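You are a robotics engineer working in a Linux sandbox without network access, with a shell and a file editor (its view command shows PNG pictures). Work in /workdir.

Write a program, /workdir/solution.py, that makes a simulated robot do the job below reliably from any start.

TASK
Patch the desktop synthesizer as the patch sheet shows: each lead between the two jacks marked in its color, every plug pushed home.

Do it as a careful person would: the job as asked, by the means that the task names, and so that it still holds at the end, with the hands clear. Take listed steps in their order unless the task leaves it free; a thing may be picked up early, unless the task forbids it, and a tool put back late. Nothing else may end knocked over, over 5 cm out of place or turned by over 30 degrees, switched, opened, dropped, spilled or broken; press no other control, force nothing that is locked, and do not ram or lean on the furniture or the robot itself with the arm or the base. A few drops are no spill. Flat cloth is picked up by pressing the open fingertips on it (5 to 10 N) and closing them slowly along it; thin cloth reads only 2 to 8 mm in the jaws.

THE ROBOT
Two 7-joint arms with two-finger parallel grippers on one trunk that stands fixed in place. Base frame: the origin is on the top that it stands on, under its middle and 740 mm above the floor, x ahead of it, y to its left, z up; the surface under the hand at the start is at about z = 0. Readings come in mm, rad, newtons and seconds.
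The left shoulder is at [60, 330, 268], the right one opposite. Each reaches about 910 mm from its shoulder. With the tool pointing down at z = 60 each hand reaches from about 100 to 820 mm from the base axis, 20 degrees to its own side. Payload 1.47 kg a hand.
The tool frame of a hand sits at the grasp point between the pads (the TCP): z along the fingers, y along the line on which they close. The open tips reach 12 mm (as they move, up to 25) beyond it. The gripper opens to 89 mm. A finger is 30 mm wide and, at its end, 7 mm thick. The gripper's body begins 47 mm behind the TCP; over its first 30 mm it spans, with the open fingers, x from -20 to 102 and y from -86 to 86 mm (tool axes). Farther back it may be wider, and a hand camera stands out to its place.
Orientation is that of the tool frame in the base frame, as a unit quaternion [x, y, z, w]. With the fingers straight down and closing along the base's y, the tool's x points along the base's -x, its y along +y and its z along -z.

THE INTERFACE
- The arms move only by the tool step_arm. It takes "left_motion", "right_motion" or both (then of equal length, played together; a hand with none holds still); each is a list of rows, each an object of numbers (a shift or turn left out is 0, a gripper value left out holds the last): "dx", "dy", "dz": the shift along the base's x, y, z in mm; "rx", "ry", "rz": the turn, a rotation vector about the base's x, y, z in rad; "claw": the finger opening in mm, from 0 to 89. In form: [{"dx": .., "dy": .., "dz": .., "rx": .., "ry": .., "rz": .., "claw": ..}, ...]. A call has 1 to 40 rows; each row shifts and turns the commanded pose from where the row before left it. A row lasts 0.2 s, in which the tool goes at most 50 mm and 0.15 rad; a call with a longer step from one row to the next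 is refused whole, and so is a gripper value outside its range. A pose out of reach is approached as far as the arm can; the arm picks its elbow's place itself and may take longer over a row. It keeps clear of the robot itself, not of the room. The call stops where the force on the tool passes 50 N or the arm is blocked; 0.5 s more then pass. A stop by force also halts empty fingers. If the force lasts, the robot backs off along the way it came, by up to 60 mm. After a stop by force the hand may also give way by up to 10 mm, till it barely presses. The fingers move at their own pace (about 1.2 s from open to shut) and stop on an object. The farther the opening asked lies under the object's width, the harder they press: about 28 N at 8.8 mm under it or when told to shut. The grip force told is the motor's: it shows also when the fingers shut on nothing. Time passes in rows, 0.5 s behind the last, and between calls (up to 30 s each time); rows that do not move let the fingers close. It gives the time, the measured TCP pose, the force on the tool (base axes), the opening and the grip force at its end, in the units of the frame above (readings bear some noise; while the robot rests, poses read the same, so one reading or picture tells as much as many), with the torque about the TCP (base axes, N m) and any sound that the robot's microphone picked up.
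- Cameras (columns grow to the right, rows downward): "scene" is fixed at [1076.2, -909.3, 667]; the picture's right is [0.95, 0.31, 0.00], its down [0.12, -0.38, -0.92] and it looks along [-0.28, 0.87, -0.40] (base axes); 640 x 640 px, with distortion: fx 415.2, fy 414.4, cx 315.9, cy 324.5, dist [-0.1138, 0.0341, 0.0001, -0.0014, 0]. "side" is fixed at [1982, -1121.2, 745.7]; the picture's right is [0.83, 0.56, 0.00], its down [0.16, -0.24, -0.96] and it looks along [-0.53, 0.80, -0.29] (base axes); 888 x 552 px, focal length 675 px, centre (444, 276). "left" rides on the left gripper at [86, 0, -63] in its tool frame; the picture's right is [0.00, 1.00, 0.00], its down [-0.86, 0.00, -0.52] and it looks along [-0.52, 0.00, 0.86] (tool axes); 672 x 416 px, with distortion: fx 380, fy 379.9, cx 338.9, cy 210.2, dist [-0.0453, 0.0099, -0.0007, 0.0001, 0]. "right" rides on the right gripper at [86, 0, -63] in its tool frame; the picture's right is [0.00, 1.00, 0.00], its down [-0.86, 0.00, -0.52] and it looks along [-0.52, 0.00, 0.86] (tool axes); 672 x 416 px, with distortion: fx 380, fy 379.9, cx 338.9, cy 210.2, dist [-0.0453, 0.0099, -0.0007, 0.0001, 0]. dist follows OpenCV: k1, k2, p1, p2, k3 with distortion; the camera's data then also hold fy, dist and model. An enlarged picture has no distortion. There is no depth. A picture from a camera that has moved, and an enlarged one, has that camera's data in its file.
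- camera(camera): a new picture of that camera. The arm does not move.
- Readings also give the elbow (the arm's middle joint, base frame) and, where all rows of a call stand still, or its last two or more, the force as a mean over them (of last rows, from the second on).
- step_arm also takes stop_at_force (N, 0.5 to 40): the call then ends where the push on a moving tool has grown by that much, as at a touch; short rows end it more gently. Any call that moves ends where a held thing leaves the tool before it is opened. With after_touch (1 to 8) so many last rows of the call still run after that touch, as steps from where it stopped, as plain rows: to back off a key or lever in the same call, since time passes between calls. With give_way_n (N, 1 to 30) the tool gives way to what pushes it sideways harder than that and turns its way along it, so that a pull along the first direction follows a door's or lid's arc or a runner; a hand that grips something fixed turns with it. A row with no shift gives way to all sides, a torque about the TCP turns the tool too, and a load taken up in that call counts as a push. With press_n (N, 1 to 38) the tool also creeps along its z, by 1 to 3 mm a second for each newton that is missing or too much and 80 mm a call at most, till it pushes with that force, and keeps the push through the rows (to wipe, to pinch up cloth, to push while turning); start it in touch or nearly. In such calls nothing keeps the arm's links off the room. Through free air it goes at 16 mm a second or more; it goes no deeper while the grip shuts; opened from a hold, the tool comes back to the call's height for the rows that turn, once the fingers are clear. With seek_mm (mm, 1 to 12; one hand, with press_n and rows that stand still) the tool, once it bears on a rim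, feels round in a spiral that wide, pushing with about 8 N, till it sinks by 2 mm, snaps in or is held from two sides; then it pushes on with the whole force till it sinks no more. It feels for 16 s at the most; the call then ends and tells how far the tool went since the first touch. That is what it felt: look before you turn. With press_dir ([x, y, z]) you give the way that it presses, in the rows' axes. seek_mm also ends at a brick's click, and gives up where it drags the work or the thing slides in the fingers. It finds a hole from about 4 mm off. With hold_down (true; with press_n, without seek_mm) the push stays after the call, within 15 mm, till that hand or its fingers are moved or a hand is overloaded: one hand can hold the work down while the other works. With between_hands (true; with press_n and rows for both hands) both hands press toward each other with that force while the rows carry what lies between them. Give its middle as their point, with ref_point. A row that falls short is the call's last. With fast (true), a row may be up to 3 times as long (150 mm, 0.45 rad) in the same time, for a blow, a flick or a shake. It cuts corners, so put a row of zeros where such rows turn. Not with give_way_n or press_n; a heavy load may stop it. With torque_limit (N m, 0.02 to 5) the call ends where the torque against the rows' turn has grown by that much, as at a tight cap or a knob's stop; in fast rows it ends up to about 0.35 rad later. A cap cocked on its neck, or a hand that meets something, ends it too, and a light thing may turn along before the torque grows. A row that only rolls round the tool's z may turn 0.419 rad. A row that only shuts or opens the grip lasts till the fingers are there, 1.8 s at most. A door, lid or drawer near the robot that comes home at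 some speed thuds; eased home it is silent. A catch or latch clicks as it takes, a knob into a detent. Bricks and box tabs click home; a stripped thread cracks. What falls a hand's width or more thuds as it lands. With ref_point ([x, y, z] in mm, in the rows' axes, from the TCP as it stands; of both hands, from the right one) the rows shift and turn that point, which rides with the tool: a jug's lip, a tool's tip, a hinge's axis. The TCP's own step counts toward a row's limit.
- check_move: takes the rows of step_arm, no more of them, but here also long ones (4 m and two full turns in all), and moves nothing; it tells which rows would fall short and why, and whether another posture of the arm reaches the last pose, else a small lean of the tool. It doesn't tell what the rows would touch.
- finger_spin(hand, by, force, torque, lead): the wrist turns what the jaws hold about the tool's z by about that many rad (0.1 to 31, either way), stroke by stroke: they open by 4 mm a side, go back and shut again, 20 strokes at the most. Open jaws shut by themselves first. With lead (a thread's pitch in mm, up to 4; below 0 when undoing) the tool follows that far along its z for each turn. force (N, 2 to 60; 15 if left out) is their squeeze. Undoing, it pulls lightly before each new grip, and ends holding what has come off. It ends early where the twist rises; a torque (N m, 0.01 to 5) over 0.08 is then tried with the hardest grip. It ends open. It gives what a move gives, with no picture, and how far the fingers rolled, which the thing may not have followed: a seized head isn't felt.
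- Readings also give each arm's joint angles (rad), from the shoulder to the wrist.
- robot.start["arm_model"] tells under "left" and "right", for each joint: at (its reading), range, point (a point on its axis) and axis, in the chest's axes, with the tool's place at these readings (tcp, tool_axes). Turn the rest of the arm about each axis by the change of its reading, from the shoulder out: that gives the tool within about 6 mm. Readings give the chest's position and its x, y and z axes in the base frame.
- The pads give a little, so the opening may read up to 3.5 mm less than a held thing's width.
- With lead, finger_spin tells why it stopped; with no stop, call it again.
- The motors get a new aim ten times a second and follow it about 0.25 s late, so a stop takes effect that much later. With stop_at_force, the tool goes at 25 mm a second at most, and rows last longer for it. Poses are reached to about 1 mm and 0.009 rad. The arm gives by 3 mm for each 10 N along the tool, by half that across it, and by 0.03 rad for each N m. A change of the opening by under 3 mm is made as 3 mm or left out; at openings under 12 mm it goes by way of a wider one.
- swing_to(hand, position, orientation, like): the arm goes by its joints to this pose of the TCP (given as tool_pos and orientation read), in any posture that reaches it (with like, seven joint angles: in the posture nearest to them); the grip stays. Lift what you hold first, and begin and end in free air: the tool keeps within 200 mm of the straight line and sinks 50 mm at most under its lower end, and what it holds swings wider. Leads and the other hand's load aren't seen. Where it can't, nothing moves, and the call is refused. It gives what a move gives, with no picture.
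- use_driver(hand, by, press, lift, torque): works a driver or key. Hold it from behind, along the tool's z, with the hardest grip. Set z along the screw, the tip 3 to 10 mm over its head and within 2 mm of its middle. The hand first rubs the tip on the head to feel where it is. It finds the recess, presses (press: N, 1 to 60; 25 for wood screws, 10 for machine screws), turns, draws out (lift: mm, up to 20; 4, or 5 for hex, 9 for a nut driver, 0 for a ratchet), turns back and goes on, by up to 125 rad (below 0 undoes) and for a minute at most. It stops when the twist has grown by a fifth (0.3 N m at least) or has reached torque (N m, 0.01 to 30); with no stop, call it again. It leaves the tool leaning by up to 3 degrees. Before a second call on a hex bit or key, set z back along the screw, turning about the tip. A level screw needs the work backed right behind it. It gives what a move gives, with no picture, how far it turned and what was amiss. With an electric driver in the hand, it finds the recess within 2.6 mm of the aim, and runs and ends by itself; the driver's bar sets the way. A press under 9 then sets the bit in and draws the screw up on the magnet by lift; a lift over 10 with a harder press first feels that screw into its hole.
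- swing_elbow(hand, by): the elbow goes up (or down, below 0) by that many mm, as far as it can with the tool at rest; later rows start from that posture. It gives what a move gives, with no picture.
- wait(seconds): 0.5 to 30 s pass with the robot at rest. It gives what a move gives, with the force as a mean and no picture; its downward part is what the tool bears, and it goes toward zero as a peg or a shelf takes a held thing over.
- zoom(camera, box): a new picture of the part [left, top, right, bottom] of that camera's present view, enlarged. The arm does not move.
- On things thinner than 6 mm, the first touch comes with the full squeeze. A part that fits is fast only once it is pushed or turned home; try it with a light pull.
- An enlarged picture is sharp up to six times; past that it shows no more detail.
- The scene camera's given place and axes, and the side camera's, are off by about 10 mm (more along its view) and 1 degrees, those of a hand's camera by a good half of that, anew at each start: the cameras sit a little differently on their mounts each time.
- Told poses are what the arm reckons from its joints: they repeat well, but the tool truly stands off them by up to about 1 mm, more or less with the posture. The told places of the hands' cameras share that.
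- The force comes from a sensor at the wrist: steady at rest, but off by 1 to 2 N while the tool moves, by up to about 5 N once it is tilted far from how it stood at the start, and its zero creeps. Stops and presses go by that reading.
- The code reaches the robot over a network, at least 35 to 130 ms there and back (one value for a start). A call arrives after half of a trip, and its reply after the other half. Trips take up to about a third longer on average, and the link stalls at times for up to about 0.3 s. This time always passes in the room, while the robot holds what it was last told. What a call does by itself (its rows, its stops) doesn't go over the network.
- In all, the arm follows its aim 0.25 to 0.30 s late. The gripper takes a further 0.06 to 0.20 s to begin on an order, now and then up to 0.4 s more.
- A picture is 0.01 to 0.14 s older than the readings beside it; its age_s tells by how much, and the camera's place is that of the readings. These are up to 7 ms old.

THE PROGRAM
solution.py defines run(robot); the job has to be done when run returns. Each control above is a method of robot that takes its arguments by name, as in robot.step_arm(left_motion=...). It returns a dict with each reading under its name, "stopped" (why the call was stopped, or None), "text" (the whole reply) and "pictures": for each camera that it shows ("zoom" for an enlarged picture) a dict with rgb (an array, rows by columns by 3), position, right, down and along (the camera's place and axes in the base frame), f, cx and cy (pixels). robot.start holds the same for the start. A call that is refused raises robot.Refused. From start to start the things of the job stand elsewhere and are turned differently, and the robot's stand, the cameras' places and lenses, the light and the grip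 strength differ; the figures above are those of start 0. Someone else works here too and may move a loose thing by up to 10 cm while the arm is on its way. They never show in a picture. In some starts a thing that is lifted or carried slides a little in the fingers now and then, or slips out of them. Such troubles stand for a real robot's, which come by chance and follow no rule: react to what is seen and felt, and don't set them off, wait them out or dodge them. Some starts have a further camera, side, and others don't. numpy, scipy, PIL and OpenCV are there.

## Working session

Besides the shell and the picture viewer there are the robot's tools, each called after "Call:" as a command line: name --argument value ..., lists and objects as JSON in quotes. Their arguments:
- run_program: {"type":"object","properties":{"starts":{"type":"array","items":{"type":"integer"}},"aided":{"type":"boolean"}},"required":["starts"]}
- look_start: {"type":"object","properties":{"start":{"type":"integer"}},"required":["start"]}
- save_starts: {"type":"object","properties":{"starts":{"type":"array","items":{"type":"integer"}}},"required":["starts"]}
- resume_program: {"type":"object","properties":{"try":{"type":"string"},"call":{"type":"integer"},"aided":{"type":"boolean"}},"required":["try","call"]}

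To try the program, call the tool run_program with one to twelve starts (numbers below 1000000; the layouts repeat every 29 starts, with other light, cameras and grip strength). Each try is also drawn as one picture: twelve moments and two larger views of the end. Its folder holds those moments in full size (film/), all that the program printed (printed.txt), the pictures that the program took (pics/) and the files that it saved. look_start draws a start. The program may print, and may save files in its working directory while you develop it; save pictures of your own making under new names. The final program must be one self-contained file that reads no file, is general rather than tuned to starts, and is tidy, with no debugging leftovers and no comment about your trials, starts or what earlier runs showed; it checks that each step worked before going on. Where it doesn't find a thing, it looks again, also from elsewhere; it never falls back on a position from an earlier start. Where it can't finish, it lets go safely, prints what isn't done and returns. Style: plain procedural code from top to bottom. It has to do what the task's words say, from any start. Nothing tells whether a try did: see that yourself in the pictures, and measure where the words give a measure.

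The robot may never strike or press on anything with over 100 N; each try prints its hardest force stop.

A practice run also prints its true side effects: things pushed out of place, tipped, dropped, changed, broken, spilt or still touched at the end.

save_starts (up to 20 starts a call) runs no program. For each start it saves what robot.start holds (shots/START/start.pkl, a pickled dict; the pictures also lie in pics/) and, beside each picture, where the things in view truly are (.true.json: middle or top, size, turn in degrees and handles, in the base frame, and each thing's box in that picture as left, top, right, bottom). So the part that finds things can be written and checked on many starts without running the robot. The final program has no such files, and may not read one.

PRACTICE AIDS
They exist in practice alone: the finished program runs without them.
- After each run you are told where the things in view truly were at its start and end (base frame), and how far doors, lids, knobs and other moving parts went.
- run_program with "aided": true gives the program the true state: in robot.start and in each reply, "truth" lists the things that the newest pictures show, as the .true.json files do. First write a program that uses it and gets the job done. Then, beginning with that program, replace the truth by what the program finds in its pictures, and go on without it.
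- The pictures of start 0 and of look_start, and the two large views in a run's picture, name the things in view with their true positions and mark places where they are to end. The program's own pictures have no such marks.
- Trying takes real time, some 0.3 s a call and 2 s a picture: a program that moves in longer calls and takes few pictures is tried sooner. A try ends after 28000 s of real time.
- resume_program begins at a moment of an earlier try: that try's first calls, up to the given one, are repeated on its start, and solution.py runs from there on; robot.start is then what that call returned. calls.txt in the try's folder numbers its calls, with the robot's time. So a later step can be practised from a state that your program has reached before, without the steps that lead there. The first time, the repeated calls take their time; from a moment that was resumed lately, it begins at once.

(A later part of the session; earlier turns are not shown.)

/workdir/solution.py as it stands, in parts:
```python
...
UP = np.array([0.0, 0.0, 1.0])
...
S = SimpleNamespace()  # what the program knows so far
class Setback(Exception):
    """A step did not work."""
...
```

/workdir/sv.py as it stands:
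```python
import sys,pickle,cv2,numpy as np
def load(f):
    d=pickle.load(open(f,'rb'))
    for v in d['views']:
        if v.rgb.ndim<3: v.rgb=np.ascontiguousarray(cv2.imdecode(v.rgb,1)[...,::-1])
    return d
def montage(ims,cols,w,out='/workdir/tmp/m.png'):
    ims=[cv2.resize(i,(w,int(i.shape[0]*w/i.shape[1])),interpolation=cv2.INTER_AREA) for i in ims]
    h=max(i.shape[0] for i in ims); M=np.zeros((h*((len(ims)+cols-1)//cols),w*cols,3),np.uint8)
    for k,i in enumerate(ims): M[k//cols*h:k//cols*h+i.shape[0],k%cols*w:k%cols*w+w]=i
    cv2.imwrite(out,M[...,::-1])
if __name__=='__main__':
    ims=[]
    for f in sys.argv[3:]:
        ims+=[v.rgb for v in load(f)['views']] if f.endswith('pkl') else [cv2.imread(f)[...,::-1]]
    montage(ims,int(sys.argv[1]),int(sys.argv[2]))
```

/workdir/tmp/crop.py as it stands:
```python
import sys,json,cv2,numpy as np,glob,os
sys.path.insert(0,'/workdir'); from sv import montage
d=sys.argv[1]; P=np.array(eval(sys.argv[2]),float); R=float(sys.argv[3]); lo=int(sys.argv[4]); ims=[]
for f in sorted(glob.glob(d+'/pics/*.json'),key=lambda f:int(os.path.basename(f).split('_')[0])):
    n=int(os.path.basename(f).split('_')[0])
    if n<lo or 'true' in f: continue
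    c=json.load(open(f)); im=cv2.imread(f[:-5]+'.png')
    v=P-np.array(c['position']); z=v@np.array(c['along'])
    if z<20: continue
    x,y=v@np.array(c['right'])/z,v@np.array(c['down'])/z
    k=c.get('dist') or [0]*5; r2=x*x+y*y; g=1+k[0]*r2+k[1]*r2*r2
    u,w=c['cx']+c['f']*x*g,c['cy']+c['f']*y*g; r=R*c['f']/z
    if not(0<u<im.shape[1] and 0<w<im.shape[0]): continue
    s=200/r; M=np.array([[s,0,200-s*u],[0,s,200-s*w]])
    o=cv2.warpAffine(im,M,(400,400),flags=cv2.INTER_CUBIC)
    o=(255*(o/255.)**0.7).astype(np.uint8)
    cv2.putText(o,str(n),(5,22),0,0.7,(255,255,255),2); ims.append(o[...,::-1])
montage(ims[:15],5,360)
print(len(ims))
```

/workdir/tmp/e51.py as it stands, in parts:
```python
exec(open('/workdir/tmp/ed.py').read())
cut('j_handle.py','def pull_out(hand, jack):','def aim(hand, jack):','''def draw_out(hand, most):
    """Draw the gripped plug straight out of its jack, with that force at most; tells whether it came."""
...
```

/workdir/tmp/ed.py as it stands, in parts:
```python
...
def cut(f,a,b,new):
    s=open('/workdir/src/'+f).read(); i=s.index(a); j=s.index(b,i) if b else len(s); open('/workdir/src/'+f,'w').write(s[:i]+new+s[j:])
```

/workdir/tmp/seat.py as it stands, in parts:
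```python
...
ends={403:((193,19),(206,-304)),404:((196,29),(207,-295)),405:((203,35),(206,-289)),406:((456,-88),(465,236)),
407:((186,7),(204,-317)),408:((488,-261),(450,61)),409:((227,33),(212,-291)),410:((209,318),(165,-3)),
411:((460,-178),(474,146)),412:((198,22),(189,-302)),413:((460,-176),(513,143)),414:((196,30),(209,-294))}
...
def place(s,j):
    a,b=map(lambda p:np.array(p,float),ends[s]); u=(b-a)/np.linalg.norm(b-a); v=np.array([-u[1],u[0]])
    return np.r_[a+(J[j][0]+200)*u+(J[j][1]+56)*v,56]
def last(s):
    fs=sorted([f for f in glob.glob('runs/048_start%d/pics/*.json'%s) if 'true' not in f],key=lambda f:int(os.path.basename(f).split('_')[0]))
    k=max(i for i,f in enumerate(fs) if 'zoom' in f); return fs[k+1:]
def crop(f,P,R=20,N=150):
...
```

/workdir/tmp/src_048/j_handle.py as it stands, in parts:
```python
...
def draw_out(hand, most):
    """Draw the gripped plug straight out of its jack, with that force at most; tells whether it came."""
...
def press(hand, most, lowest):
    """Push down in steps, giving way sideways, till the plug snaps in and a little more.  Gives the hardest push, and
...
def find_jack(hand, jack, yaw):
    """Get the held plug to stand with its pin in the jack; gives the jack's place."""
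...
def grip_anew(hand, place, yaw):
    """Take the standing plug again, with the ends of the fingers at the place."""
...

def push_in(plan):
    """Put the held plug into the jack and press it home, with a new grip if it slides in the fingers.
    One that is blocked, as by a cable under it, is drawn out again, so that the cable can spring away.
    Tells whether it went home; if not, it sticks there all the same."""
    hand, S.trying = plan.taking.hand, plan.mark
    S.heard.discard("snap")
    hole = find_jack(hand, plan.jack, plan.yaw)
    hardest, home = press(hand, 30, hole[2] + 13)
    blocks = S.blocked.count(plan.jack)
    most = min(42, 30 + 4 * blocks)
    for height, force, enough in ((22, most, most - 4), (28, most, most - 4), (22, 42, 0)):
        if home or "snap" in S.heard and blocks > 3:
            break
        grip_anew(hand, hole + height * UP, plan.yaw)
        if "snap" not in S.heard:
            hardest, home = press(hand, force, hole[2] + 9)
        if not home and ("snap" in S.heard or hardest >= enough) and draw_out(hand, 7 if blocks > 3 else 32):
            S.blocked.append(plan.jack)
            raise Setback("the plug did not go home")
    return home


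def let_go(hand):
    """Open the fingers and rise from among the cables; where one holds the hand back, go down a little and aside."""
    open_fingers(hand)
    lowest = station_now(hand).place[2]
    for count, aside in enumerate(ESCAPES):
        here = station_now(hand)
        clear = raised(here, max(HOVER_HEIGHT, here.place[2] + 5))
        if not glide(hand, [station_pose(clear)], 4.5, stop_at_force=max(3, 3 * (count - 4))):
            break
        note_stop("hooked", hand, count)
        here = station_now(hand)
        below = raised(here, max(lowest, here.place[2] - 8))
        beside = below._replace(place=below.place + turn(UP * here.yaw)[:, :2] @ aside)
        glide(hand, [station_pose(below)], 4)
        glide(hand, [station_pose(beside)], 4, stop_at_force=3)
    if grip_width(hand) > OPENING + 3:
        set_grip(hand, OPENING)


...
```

```bash
cd /workdir && ls runs/049_start415/pics/*.png | sed 's/.*\///; s/.png//' | sort -n | awk -F_ '$1>260' | tr '\n' ' '; echo; sed -n '255,900p' runs/049_start415/calls.txt | awk '{k=$4; if(k!=p){printf "%s:%s(%s) ",$1,substr(k,1,4),int($2)}; p=k}' | fold -w 220; echo; python3 tmp/crop.py runs/049_start415 '[201,-301,58]' 28 1300
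```

```text
274_zoom 278_zoom 331_zoom 334_zoom 352_zoom 356_zoom 401_zoom 404_zoom 407_zoom 419_zoom 423_zoom 442_left 446_left 452_left 456_left 469_right 472_right 476_right 487_left 491_left 495_left 504_right 508_right 512_right 531_zoom 534_zoom 548_zoom 552_zoom 643_zoom 646_zoom 662_zoom 666_zoom 708_zoom 711_zoom 721_zoom 726_zoom 762_zoom 765_zoom 781_zoom 785_zoom 818_zoom 821_zoom 824_zoom 837_zoom 841_zoom 866_zoom 870_zoom 907_zoom 911_zoom 925_zoom 929_zoom 965_zoom 968_zoom 971_zoom 974_zoom 991_zoom 995_zoom 1032_zoom 1035_zoom 1052_zoom 1056_zoom 1099_zoom 1102_zoom 1105_zoom 1122_zoom 1126_zoom 1145_zoom 1149_zoom 1187_zoom 1190_zoom 1207_zoom 1211_zoom 1288_right 1292_right 1297_right 1300_right 1313_zoom 1316_zoom 1321_left 1325_left 1329_left 1333_left 1337_left 1341_left 1376_left 1380_left 1384_left 1392_zoom 1395_zoom 1398_zoom 1413_zoom 1417_zoom 1455_zoom 1458_zoom 1470_zoom 1474_zoom 1524_zoom 1527_zoom 1544_zoom 1548_zoom 1592_zoom 1595_zoom 1605_zoom 1609_zoom 1640_right 1644_right 1649_right 1653_right 
255:step(446) 279:swin(482) 289:step(496) 290:wait(497) 291:zoom(497) 292:step(498) 293:wait(499) 294:zoom(499) 295:chec(500) 297:step(504) 298:wait(505) 299:step(508) 306:wait(567) 307:step(581) 309:wait(583) 310:zoom(5
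83) 311:step(584) 313:wait(588) 314:zoom(588) 315:step(589) 343:swin(624) 355:step(641) 356:wait(642) 357:zoom(642) 358:step(644) 359:wait(645) 360:zoom(645) 361:step(648) 362:wait(649) 363:zoom(649) 364:chec(650) 366:st
ep(653) 367:wait(654) 368:step(656) 373:wait(676) 374:zoom(676) 375:step(677) 377:wait(682) 378:zoom(682) 379:step(683) 393:swin(723) 395:wait(725) 396:came(725) 397:swin(727) 399:wait(729) 400:came(729) 401:swin(730) 40
4:wait(734) 405:came(734) 406:swin(735) 408:wait(738) 409:came(738) 410:swin(739) 421:wait(753) 422:came(753) 423:swin(754) 424:wait(755) 425:came(755) 426:swin(757) 428:wait(759) 429:came(759) 430:swin(762) 438:wait(773
) 439:came(773) 440:swin(776) 442:wait(778) 443:came(778) 444:swin(779) 446:wait(782) 447:came(782) 448:swin(785) 455:wait(794) 456:came(794) 457:swin(796) 459:wait(798) 460:came(798) 461:swin(800) 463:wait(802) 464:came
(802) 465:swin(805) 480:step(825) 481:wait(827) 482:zoom(827) 483:step(828) 484:wait(829) 485:zoom(829) 486:chec(830) 488:step(833) 489:wait(834) 490:step(836) 497:wait(855) 498:zoom(855) 499:step(856) 501:wait(861) 502:
zoom(861) 503:step(862) 574:swin(949) 589:step(973) 590:wait(974) 591:zoom(974) 592:step(975) 593:wait(976) 594:zoom(977) 595:swin(981) 597:chec(982) 599:step(985) 600:wait(986) 601:step(988) 605:wait(1014) 606:step(1029
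) 608:wait(1031) 609:zoom(1031) 610:step(1032) 612:wait(1035) 613:zoom(1035) 614:step(1036) 648:swin(1079) 652:step(1084) 653:wait(1086) 654:zoom(1086) 655:step(1088) 656:wait(1089) 657:zoom(1089) 658:chec(1090) 660:step
(1093) 661:wait(1094) 662:step(1096) 666:wait(1115) 667:zoom(1115) 668:step(1116) 670:wait(1119) 671:zoom(1119) 672:step(1120) 698:swin(1166) 704:step(1175) 705:wait(1176) 706:zoom(1177) 707:step(1178) 708:wait(1179) 709
:zoom(1179) 710:chec(1180) 712:step(1183) 713:wait(1184) 714:step(1186) 720:wait(1246) 721:step(1260) 723:wait(1262) 724:zoom(1262) 725:step(1263) 727:wait(1267) 728:zoom(1267) 729:step(1268) 754:swin(1300) 758:step(1305
) 759:wait(1306) 760:zoom(1306) 761:step(1308) 762:wait(1309) 763:zoom(1309) 764:step(1311) 765:wait(1312) 766:zoom(1312) 767:chec(1313) 769:step(1317) 770:wait(1318) 771:step(1320) 778:wait(1355) 779:zoom(1355) 780:step
(1356) 782:wait(1360) 783:zoom(1360) 784:step(1361) 806:wait(1388) 807:zoom(1388) 808:step(1390) 810:wait(1393) 811:zoom(1393) 812:step(1394) 842:swin(1434) 846:step(1440) 847:wait(1441) 848:zoom(1441) 849:step(1444) 850
:wait(1445) 851:zoom(1445) 852:chec(1445) 854:step(1450) 855:wait(1451) 856:step(1452) 861:wait(1478) 862:step(1492) 864:wait(1494) 865:zoom(1494) 866:step(1495) 868:wait(1499) 869:zoom(1499) 870:step(1500) 897:swin(1535
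) 
9
```

View /workdir/tmp/m.png

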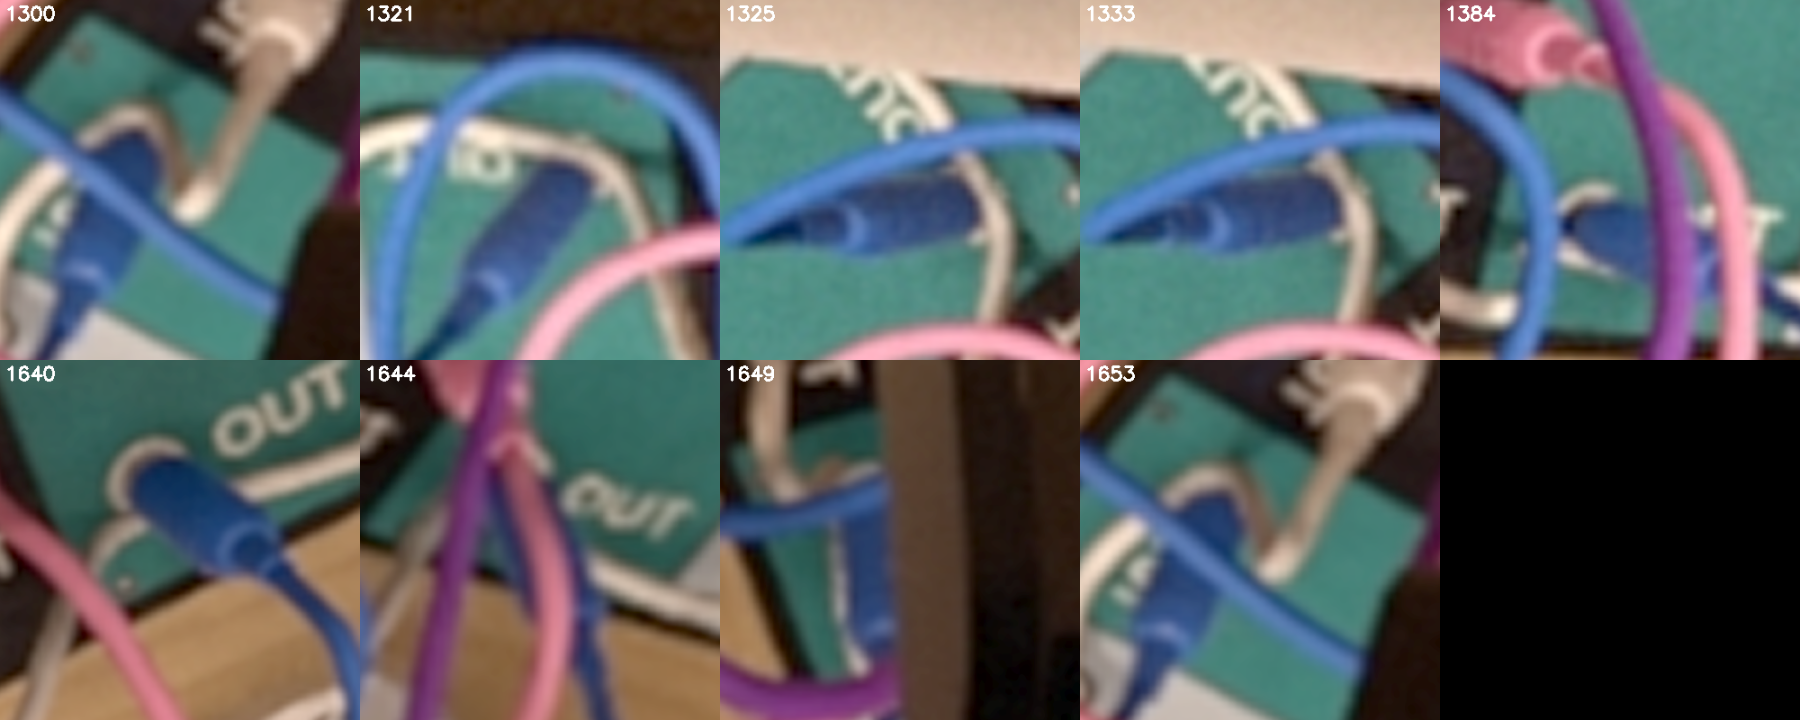

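```bash
cd /workdir && sed -n '502,576p' runs/049_start415/calls.txt | awk '{printf "%s:%.1f ", $1, $2-p; p=$2}'; echo; sed -n '378,394p' runs/049_start415/calls.txt | awk '{printf "%s:%.1f ", $1, $2-p; p=$2}'; echo; P=runs/049_start415/pics; python3 - <<'E'
import sys,cv2; sys.path.insert(0,'/workdir')
from sv import montage
P='/workdir/runs/049_start415/pics/'
montage([(255*(cv2.imread(P+n+'_zoom.png')[...,::-1]/255.)**0.6).astype('uint8') for n in '352 356 419 423 548 552'.split()],3,600,'/workdir/tmp/m1.png')
E
```

```text
502:861.1 503:0.9 504:1.0 505:0.8 506:0.8 507:1.8 508:1.4 509:1.4 510:1.4 511:1.4 512:1.4 513:1.4 514:1.4 515:1.4 516:0.8 517:1.0 518:1.0 519:1.0 520:0.8 521:0.8 522:0.8 523:0.8 524:0.8 525:0.8 526:0.8 527:0.8 528:0.7 529:0.8 530:0.8 531:0.8 532:0.8 533:0.8 534:0.8 535:0.8 536:0.8 537:0.9 538:0.8 539:0.8 540:1.0 541:1.2 542:1.4 543:1.3 544:0.8 545:0.8 546:0.8 547:0.8 548:0.8 549:0.8 550:0.8 551:0.8 552:0.8 553:0.8 554:0.8 555:0.8 556:0.7 557:1.0 558:2.3 559:1.0 560:1.5 561:1.2 562:1.0 563:1.2 564:1.2 565:1.0 566:1.4 567:1.8 568:1.0 569:1.5 570:1.1 571:1.0 572:2.4 573:7.2 574:8.3 575:1.3 576:1.2 
378:682.6 379:0.9 380:0.9 381:0.8 382:0.8 383:1.8 384:1.4 385:1.4 386:1.2 387:1.4 388:14.7 389:2.0 390:1.5 391:8.6 392:1.8 393:1.4 394:1.5 
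```

```bash
cd /workdir && python3 - <<'E'
s=open('tmp/seat.py').read()
a=s.index('ends={'); b=s.index('J={')
s=s[:a]+'''ends={415:((185,23),(201,-301)),416:((517,-162),(478,160)),417:((503,-169),(474,154)),418:((207,316),(183,-7)),
419:((173,11),(206,-311)),420:((450,-278),(493,43)),421:((190,16),(206,-308)),422:((453,-120),(475,203)),
423:((456,-274),(496,48)),424:((468,-185),(463,139)),425:((475,-173),(485,151)),426:((511,-158),(459,162))}
'''+s[b:].replace('048_','049_')
open('tmp/seat.py','w').write(s)
E
python3 tmp/seat.py tmp/m1.png 415 416 417 418 419 420; python3 tmp/seat.py tmp/m2.png 421 422 423 424 425 426
cat > tmp/over.py <<'E'
import sys; sys.path[:0]=['/workdir','/workdir/tmp']
import seat,cv2,json,numpy as np
from sv import montage
ims=[]
for s in seat.ends:
    fs=seat.last(s)
    def seen(f): return sum(seat.crop(f,np.r_[p,56.]) is not None for p in seat.ends[s])+sum(seat.crop(f,seat.place(s,j)) is not None for j in seat.J)
    f=max(fs,key=seen); im=cv2.imread(f[:-5]+'.png'); cv2.putText(im,str(s),(5,25),0,0.9,(0,255,255),2); ims.append(im[...,::-1])
montage(ims,3,640,'/workdir/tmp/m3.png')
E
python3 tmp/over.py
```

```text
(no output)
```

View /workdir/tmp/m1.png

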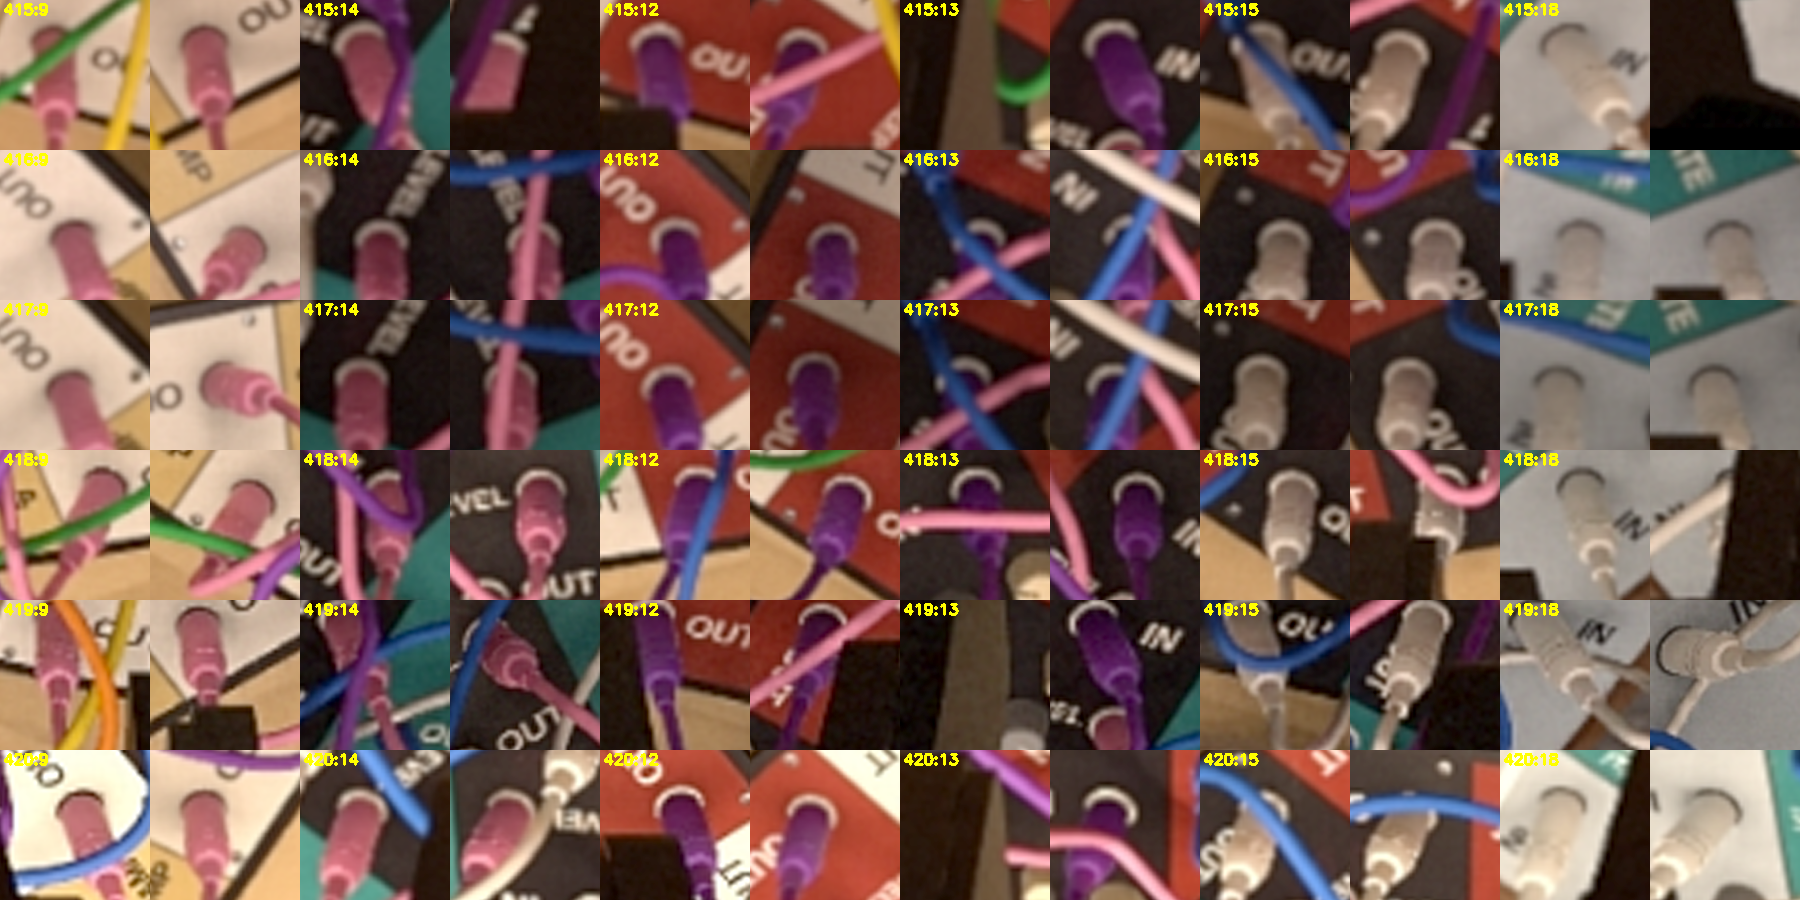

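View /workdir/tmp/m2.png

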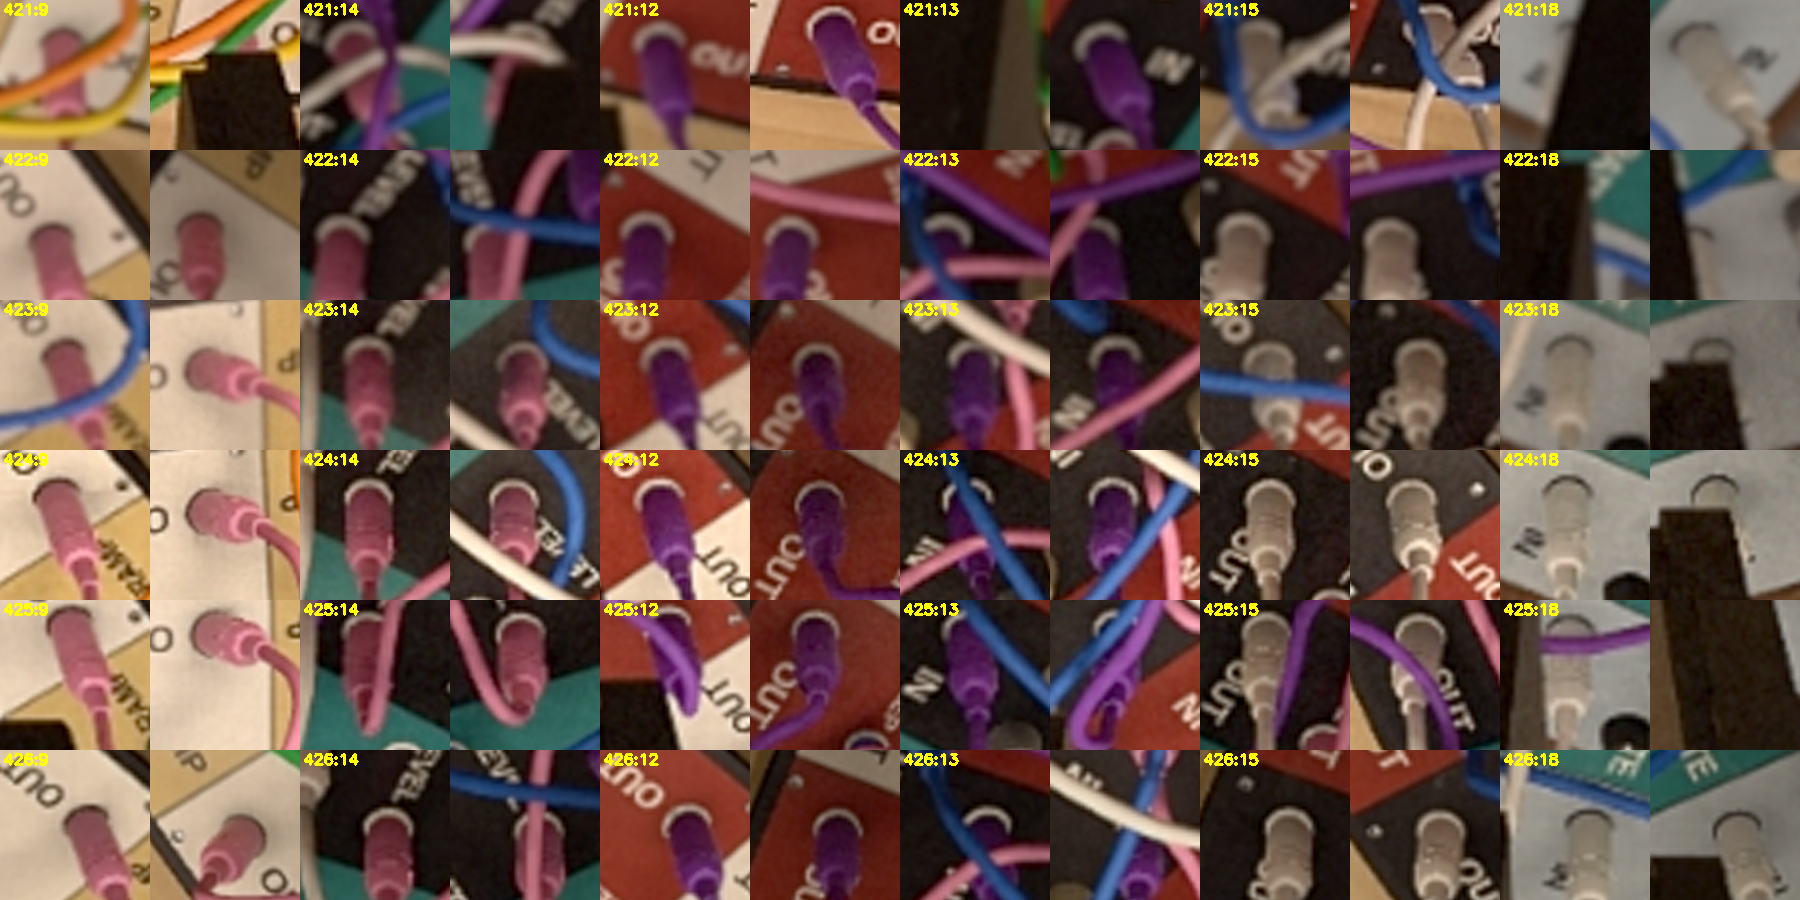

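View /workdir/tmp/m3.png

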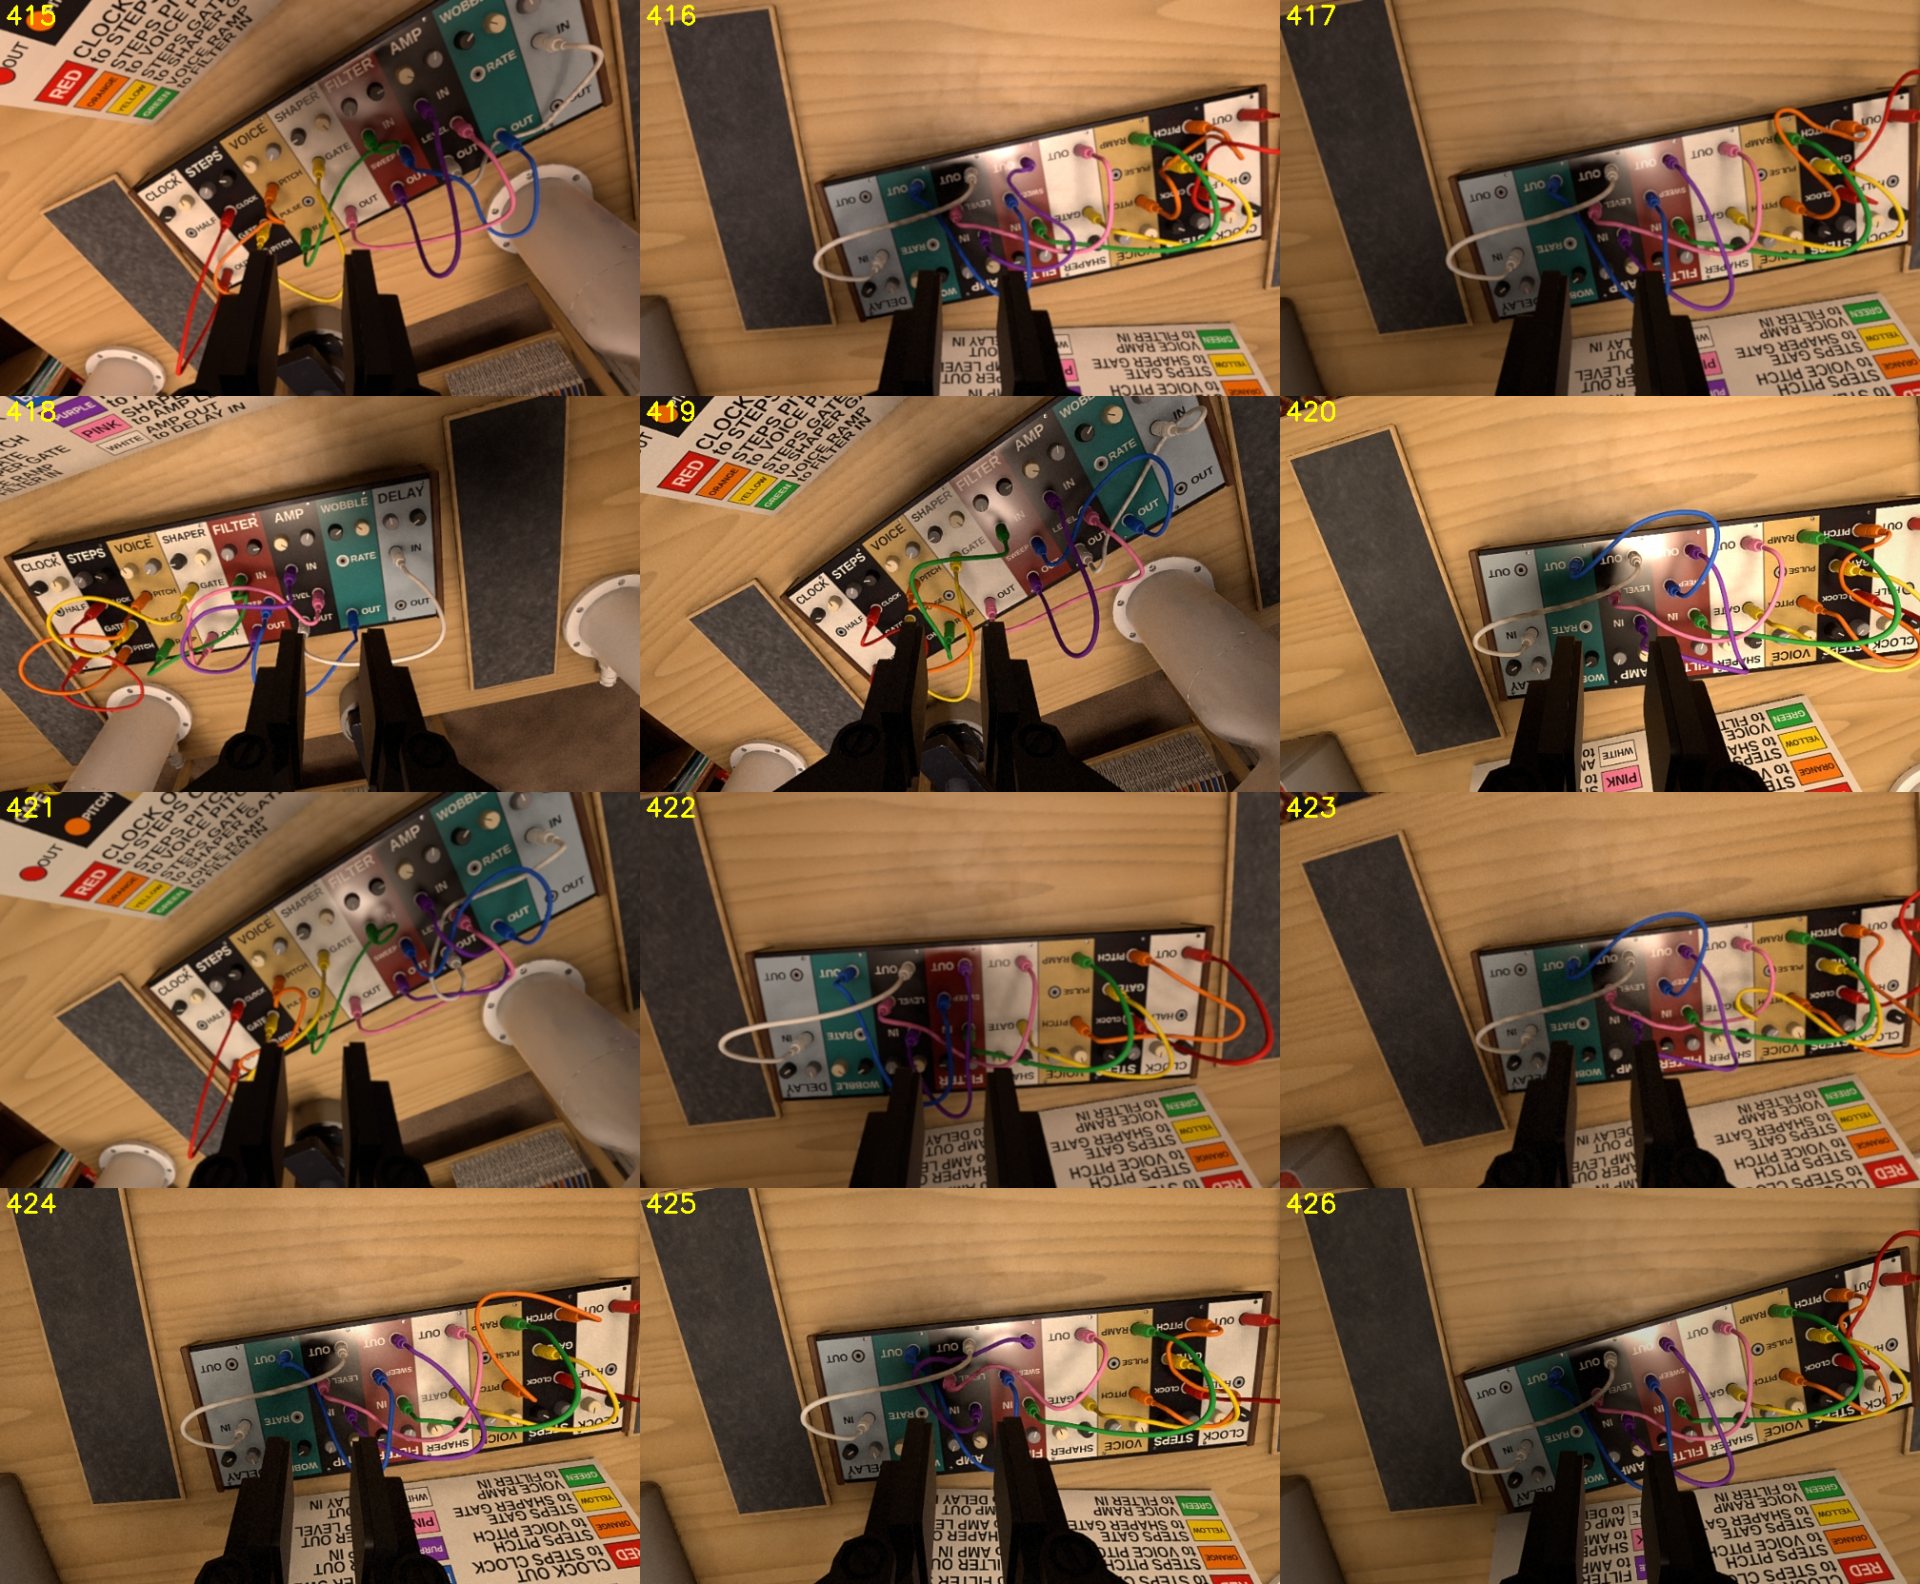

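```bash
cd /workdir && python3 - <<'E'
exec(open('tmp/ed.py').read())
cut('j_handle.py','def push_in(plan):','def let_go(','''def push_in(plan):
    """Put the held plug into the jack and press it home.  One that doesn't go at once may sit on a cable: it is drawn out
    again, so that the cable can spring away, and only after several such goes is it pressed harder, with new grips.
    Tells whether it went home; if not, it sticks there all the same."""
    hand, S.trying = plan.taking.hand, plan.mark
    S.heard.discard("snap")
    hole = find_jack(hand, plan.jack, plan.yaw)
    hardest, home = press(hand, 30, hole[2] + 13)
    blocks = S.blocked.count(plan.jack)
    most, wary = min(42, 30 + 4 * blocks), blocks < 2 and len(S.blocked) < 5
    for height, force, enough in ((22, most, most - 4), (28, most, most - 4), (22, 42, 0)):
        if home or "snap" in S.heard and blocks > 3:
            break
        grip_anew(hand, hole + height * UP, plan.yaw)
        if not wary and "snap" not in S.heard:
            hardest, home = press(hand, force, hole[2] + 9)
        if not home and (wary or "snap" in S.heard or hardest >= enough) and draw_out(hand, 7 if blocks > 3 else 32):
            S.blocked.append(plan.jack)
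            raise Setback("the plug did not go home")
        wary = False
    return home


''')
E
./b.sh && python3 -m py_compile solution.py && python3 tmp/tidy.py && diff tmp/final_048.py solution.py; rm -rf tmp/src_050; cp -r src tmp/src_050; cp solution.py tmp/final_050.py; md5sum solution.py
```

```text
S unset set() S unread set() long 0
1896,1897c1896,1897
<     """Put the held plug into the jack and press it home, with a new grip if it slides in the fingers.
<     One that is blocked, as by a cable under it, is drawn out again, so that the cable can spring away.
---
>     """Put the held plug into the jack and press it home.  One that doesn't go at once may sit on a cable: it is drawn out
>     again, so that the cable can spring away, and only after several such goes is it pressed harder, with new grips.
1904c1904
<     most = min(42, 30 + 4 * blocks)
---
>     most, wary = min(42, 30 + 4 * blocks), blocks < 2 and len(S.blocked) < 5
1909c1909
<         if "snap" not in S.heard:
---
>         if not wary and "snap" not in S.heard:
1911c1911
<         if not home and ("snap" in S.heard or hardest >= enough) and draw_out(hand, 7 if blocks > 3 else 32):
---
>         if not home and (wary or "snap" in S.heard or hardest >= enough) and draw_out(hand, 7 if blocks > 3 else 32):
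1913a1914
>         wary = False
18d22c8bec9d98979a089eb9e99a5132  solution.py
```

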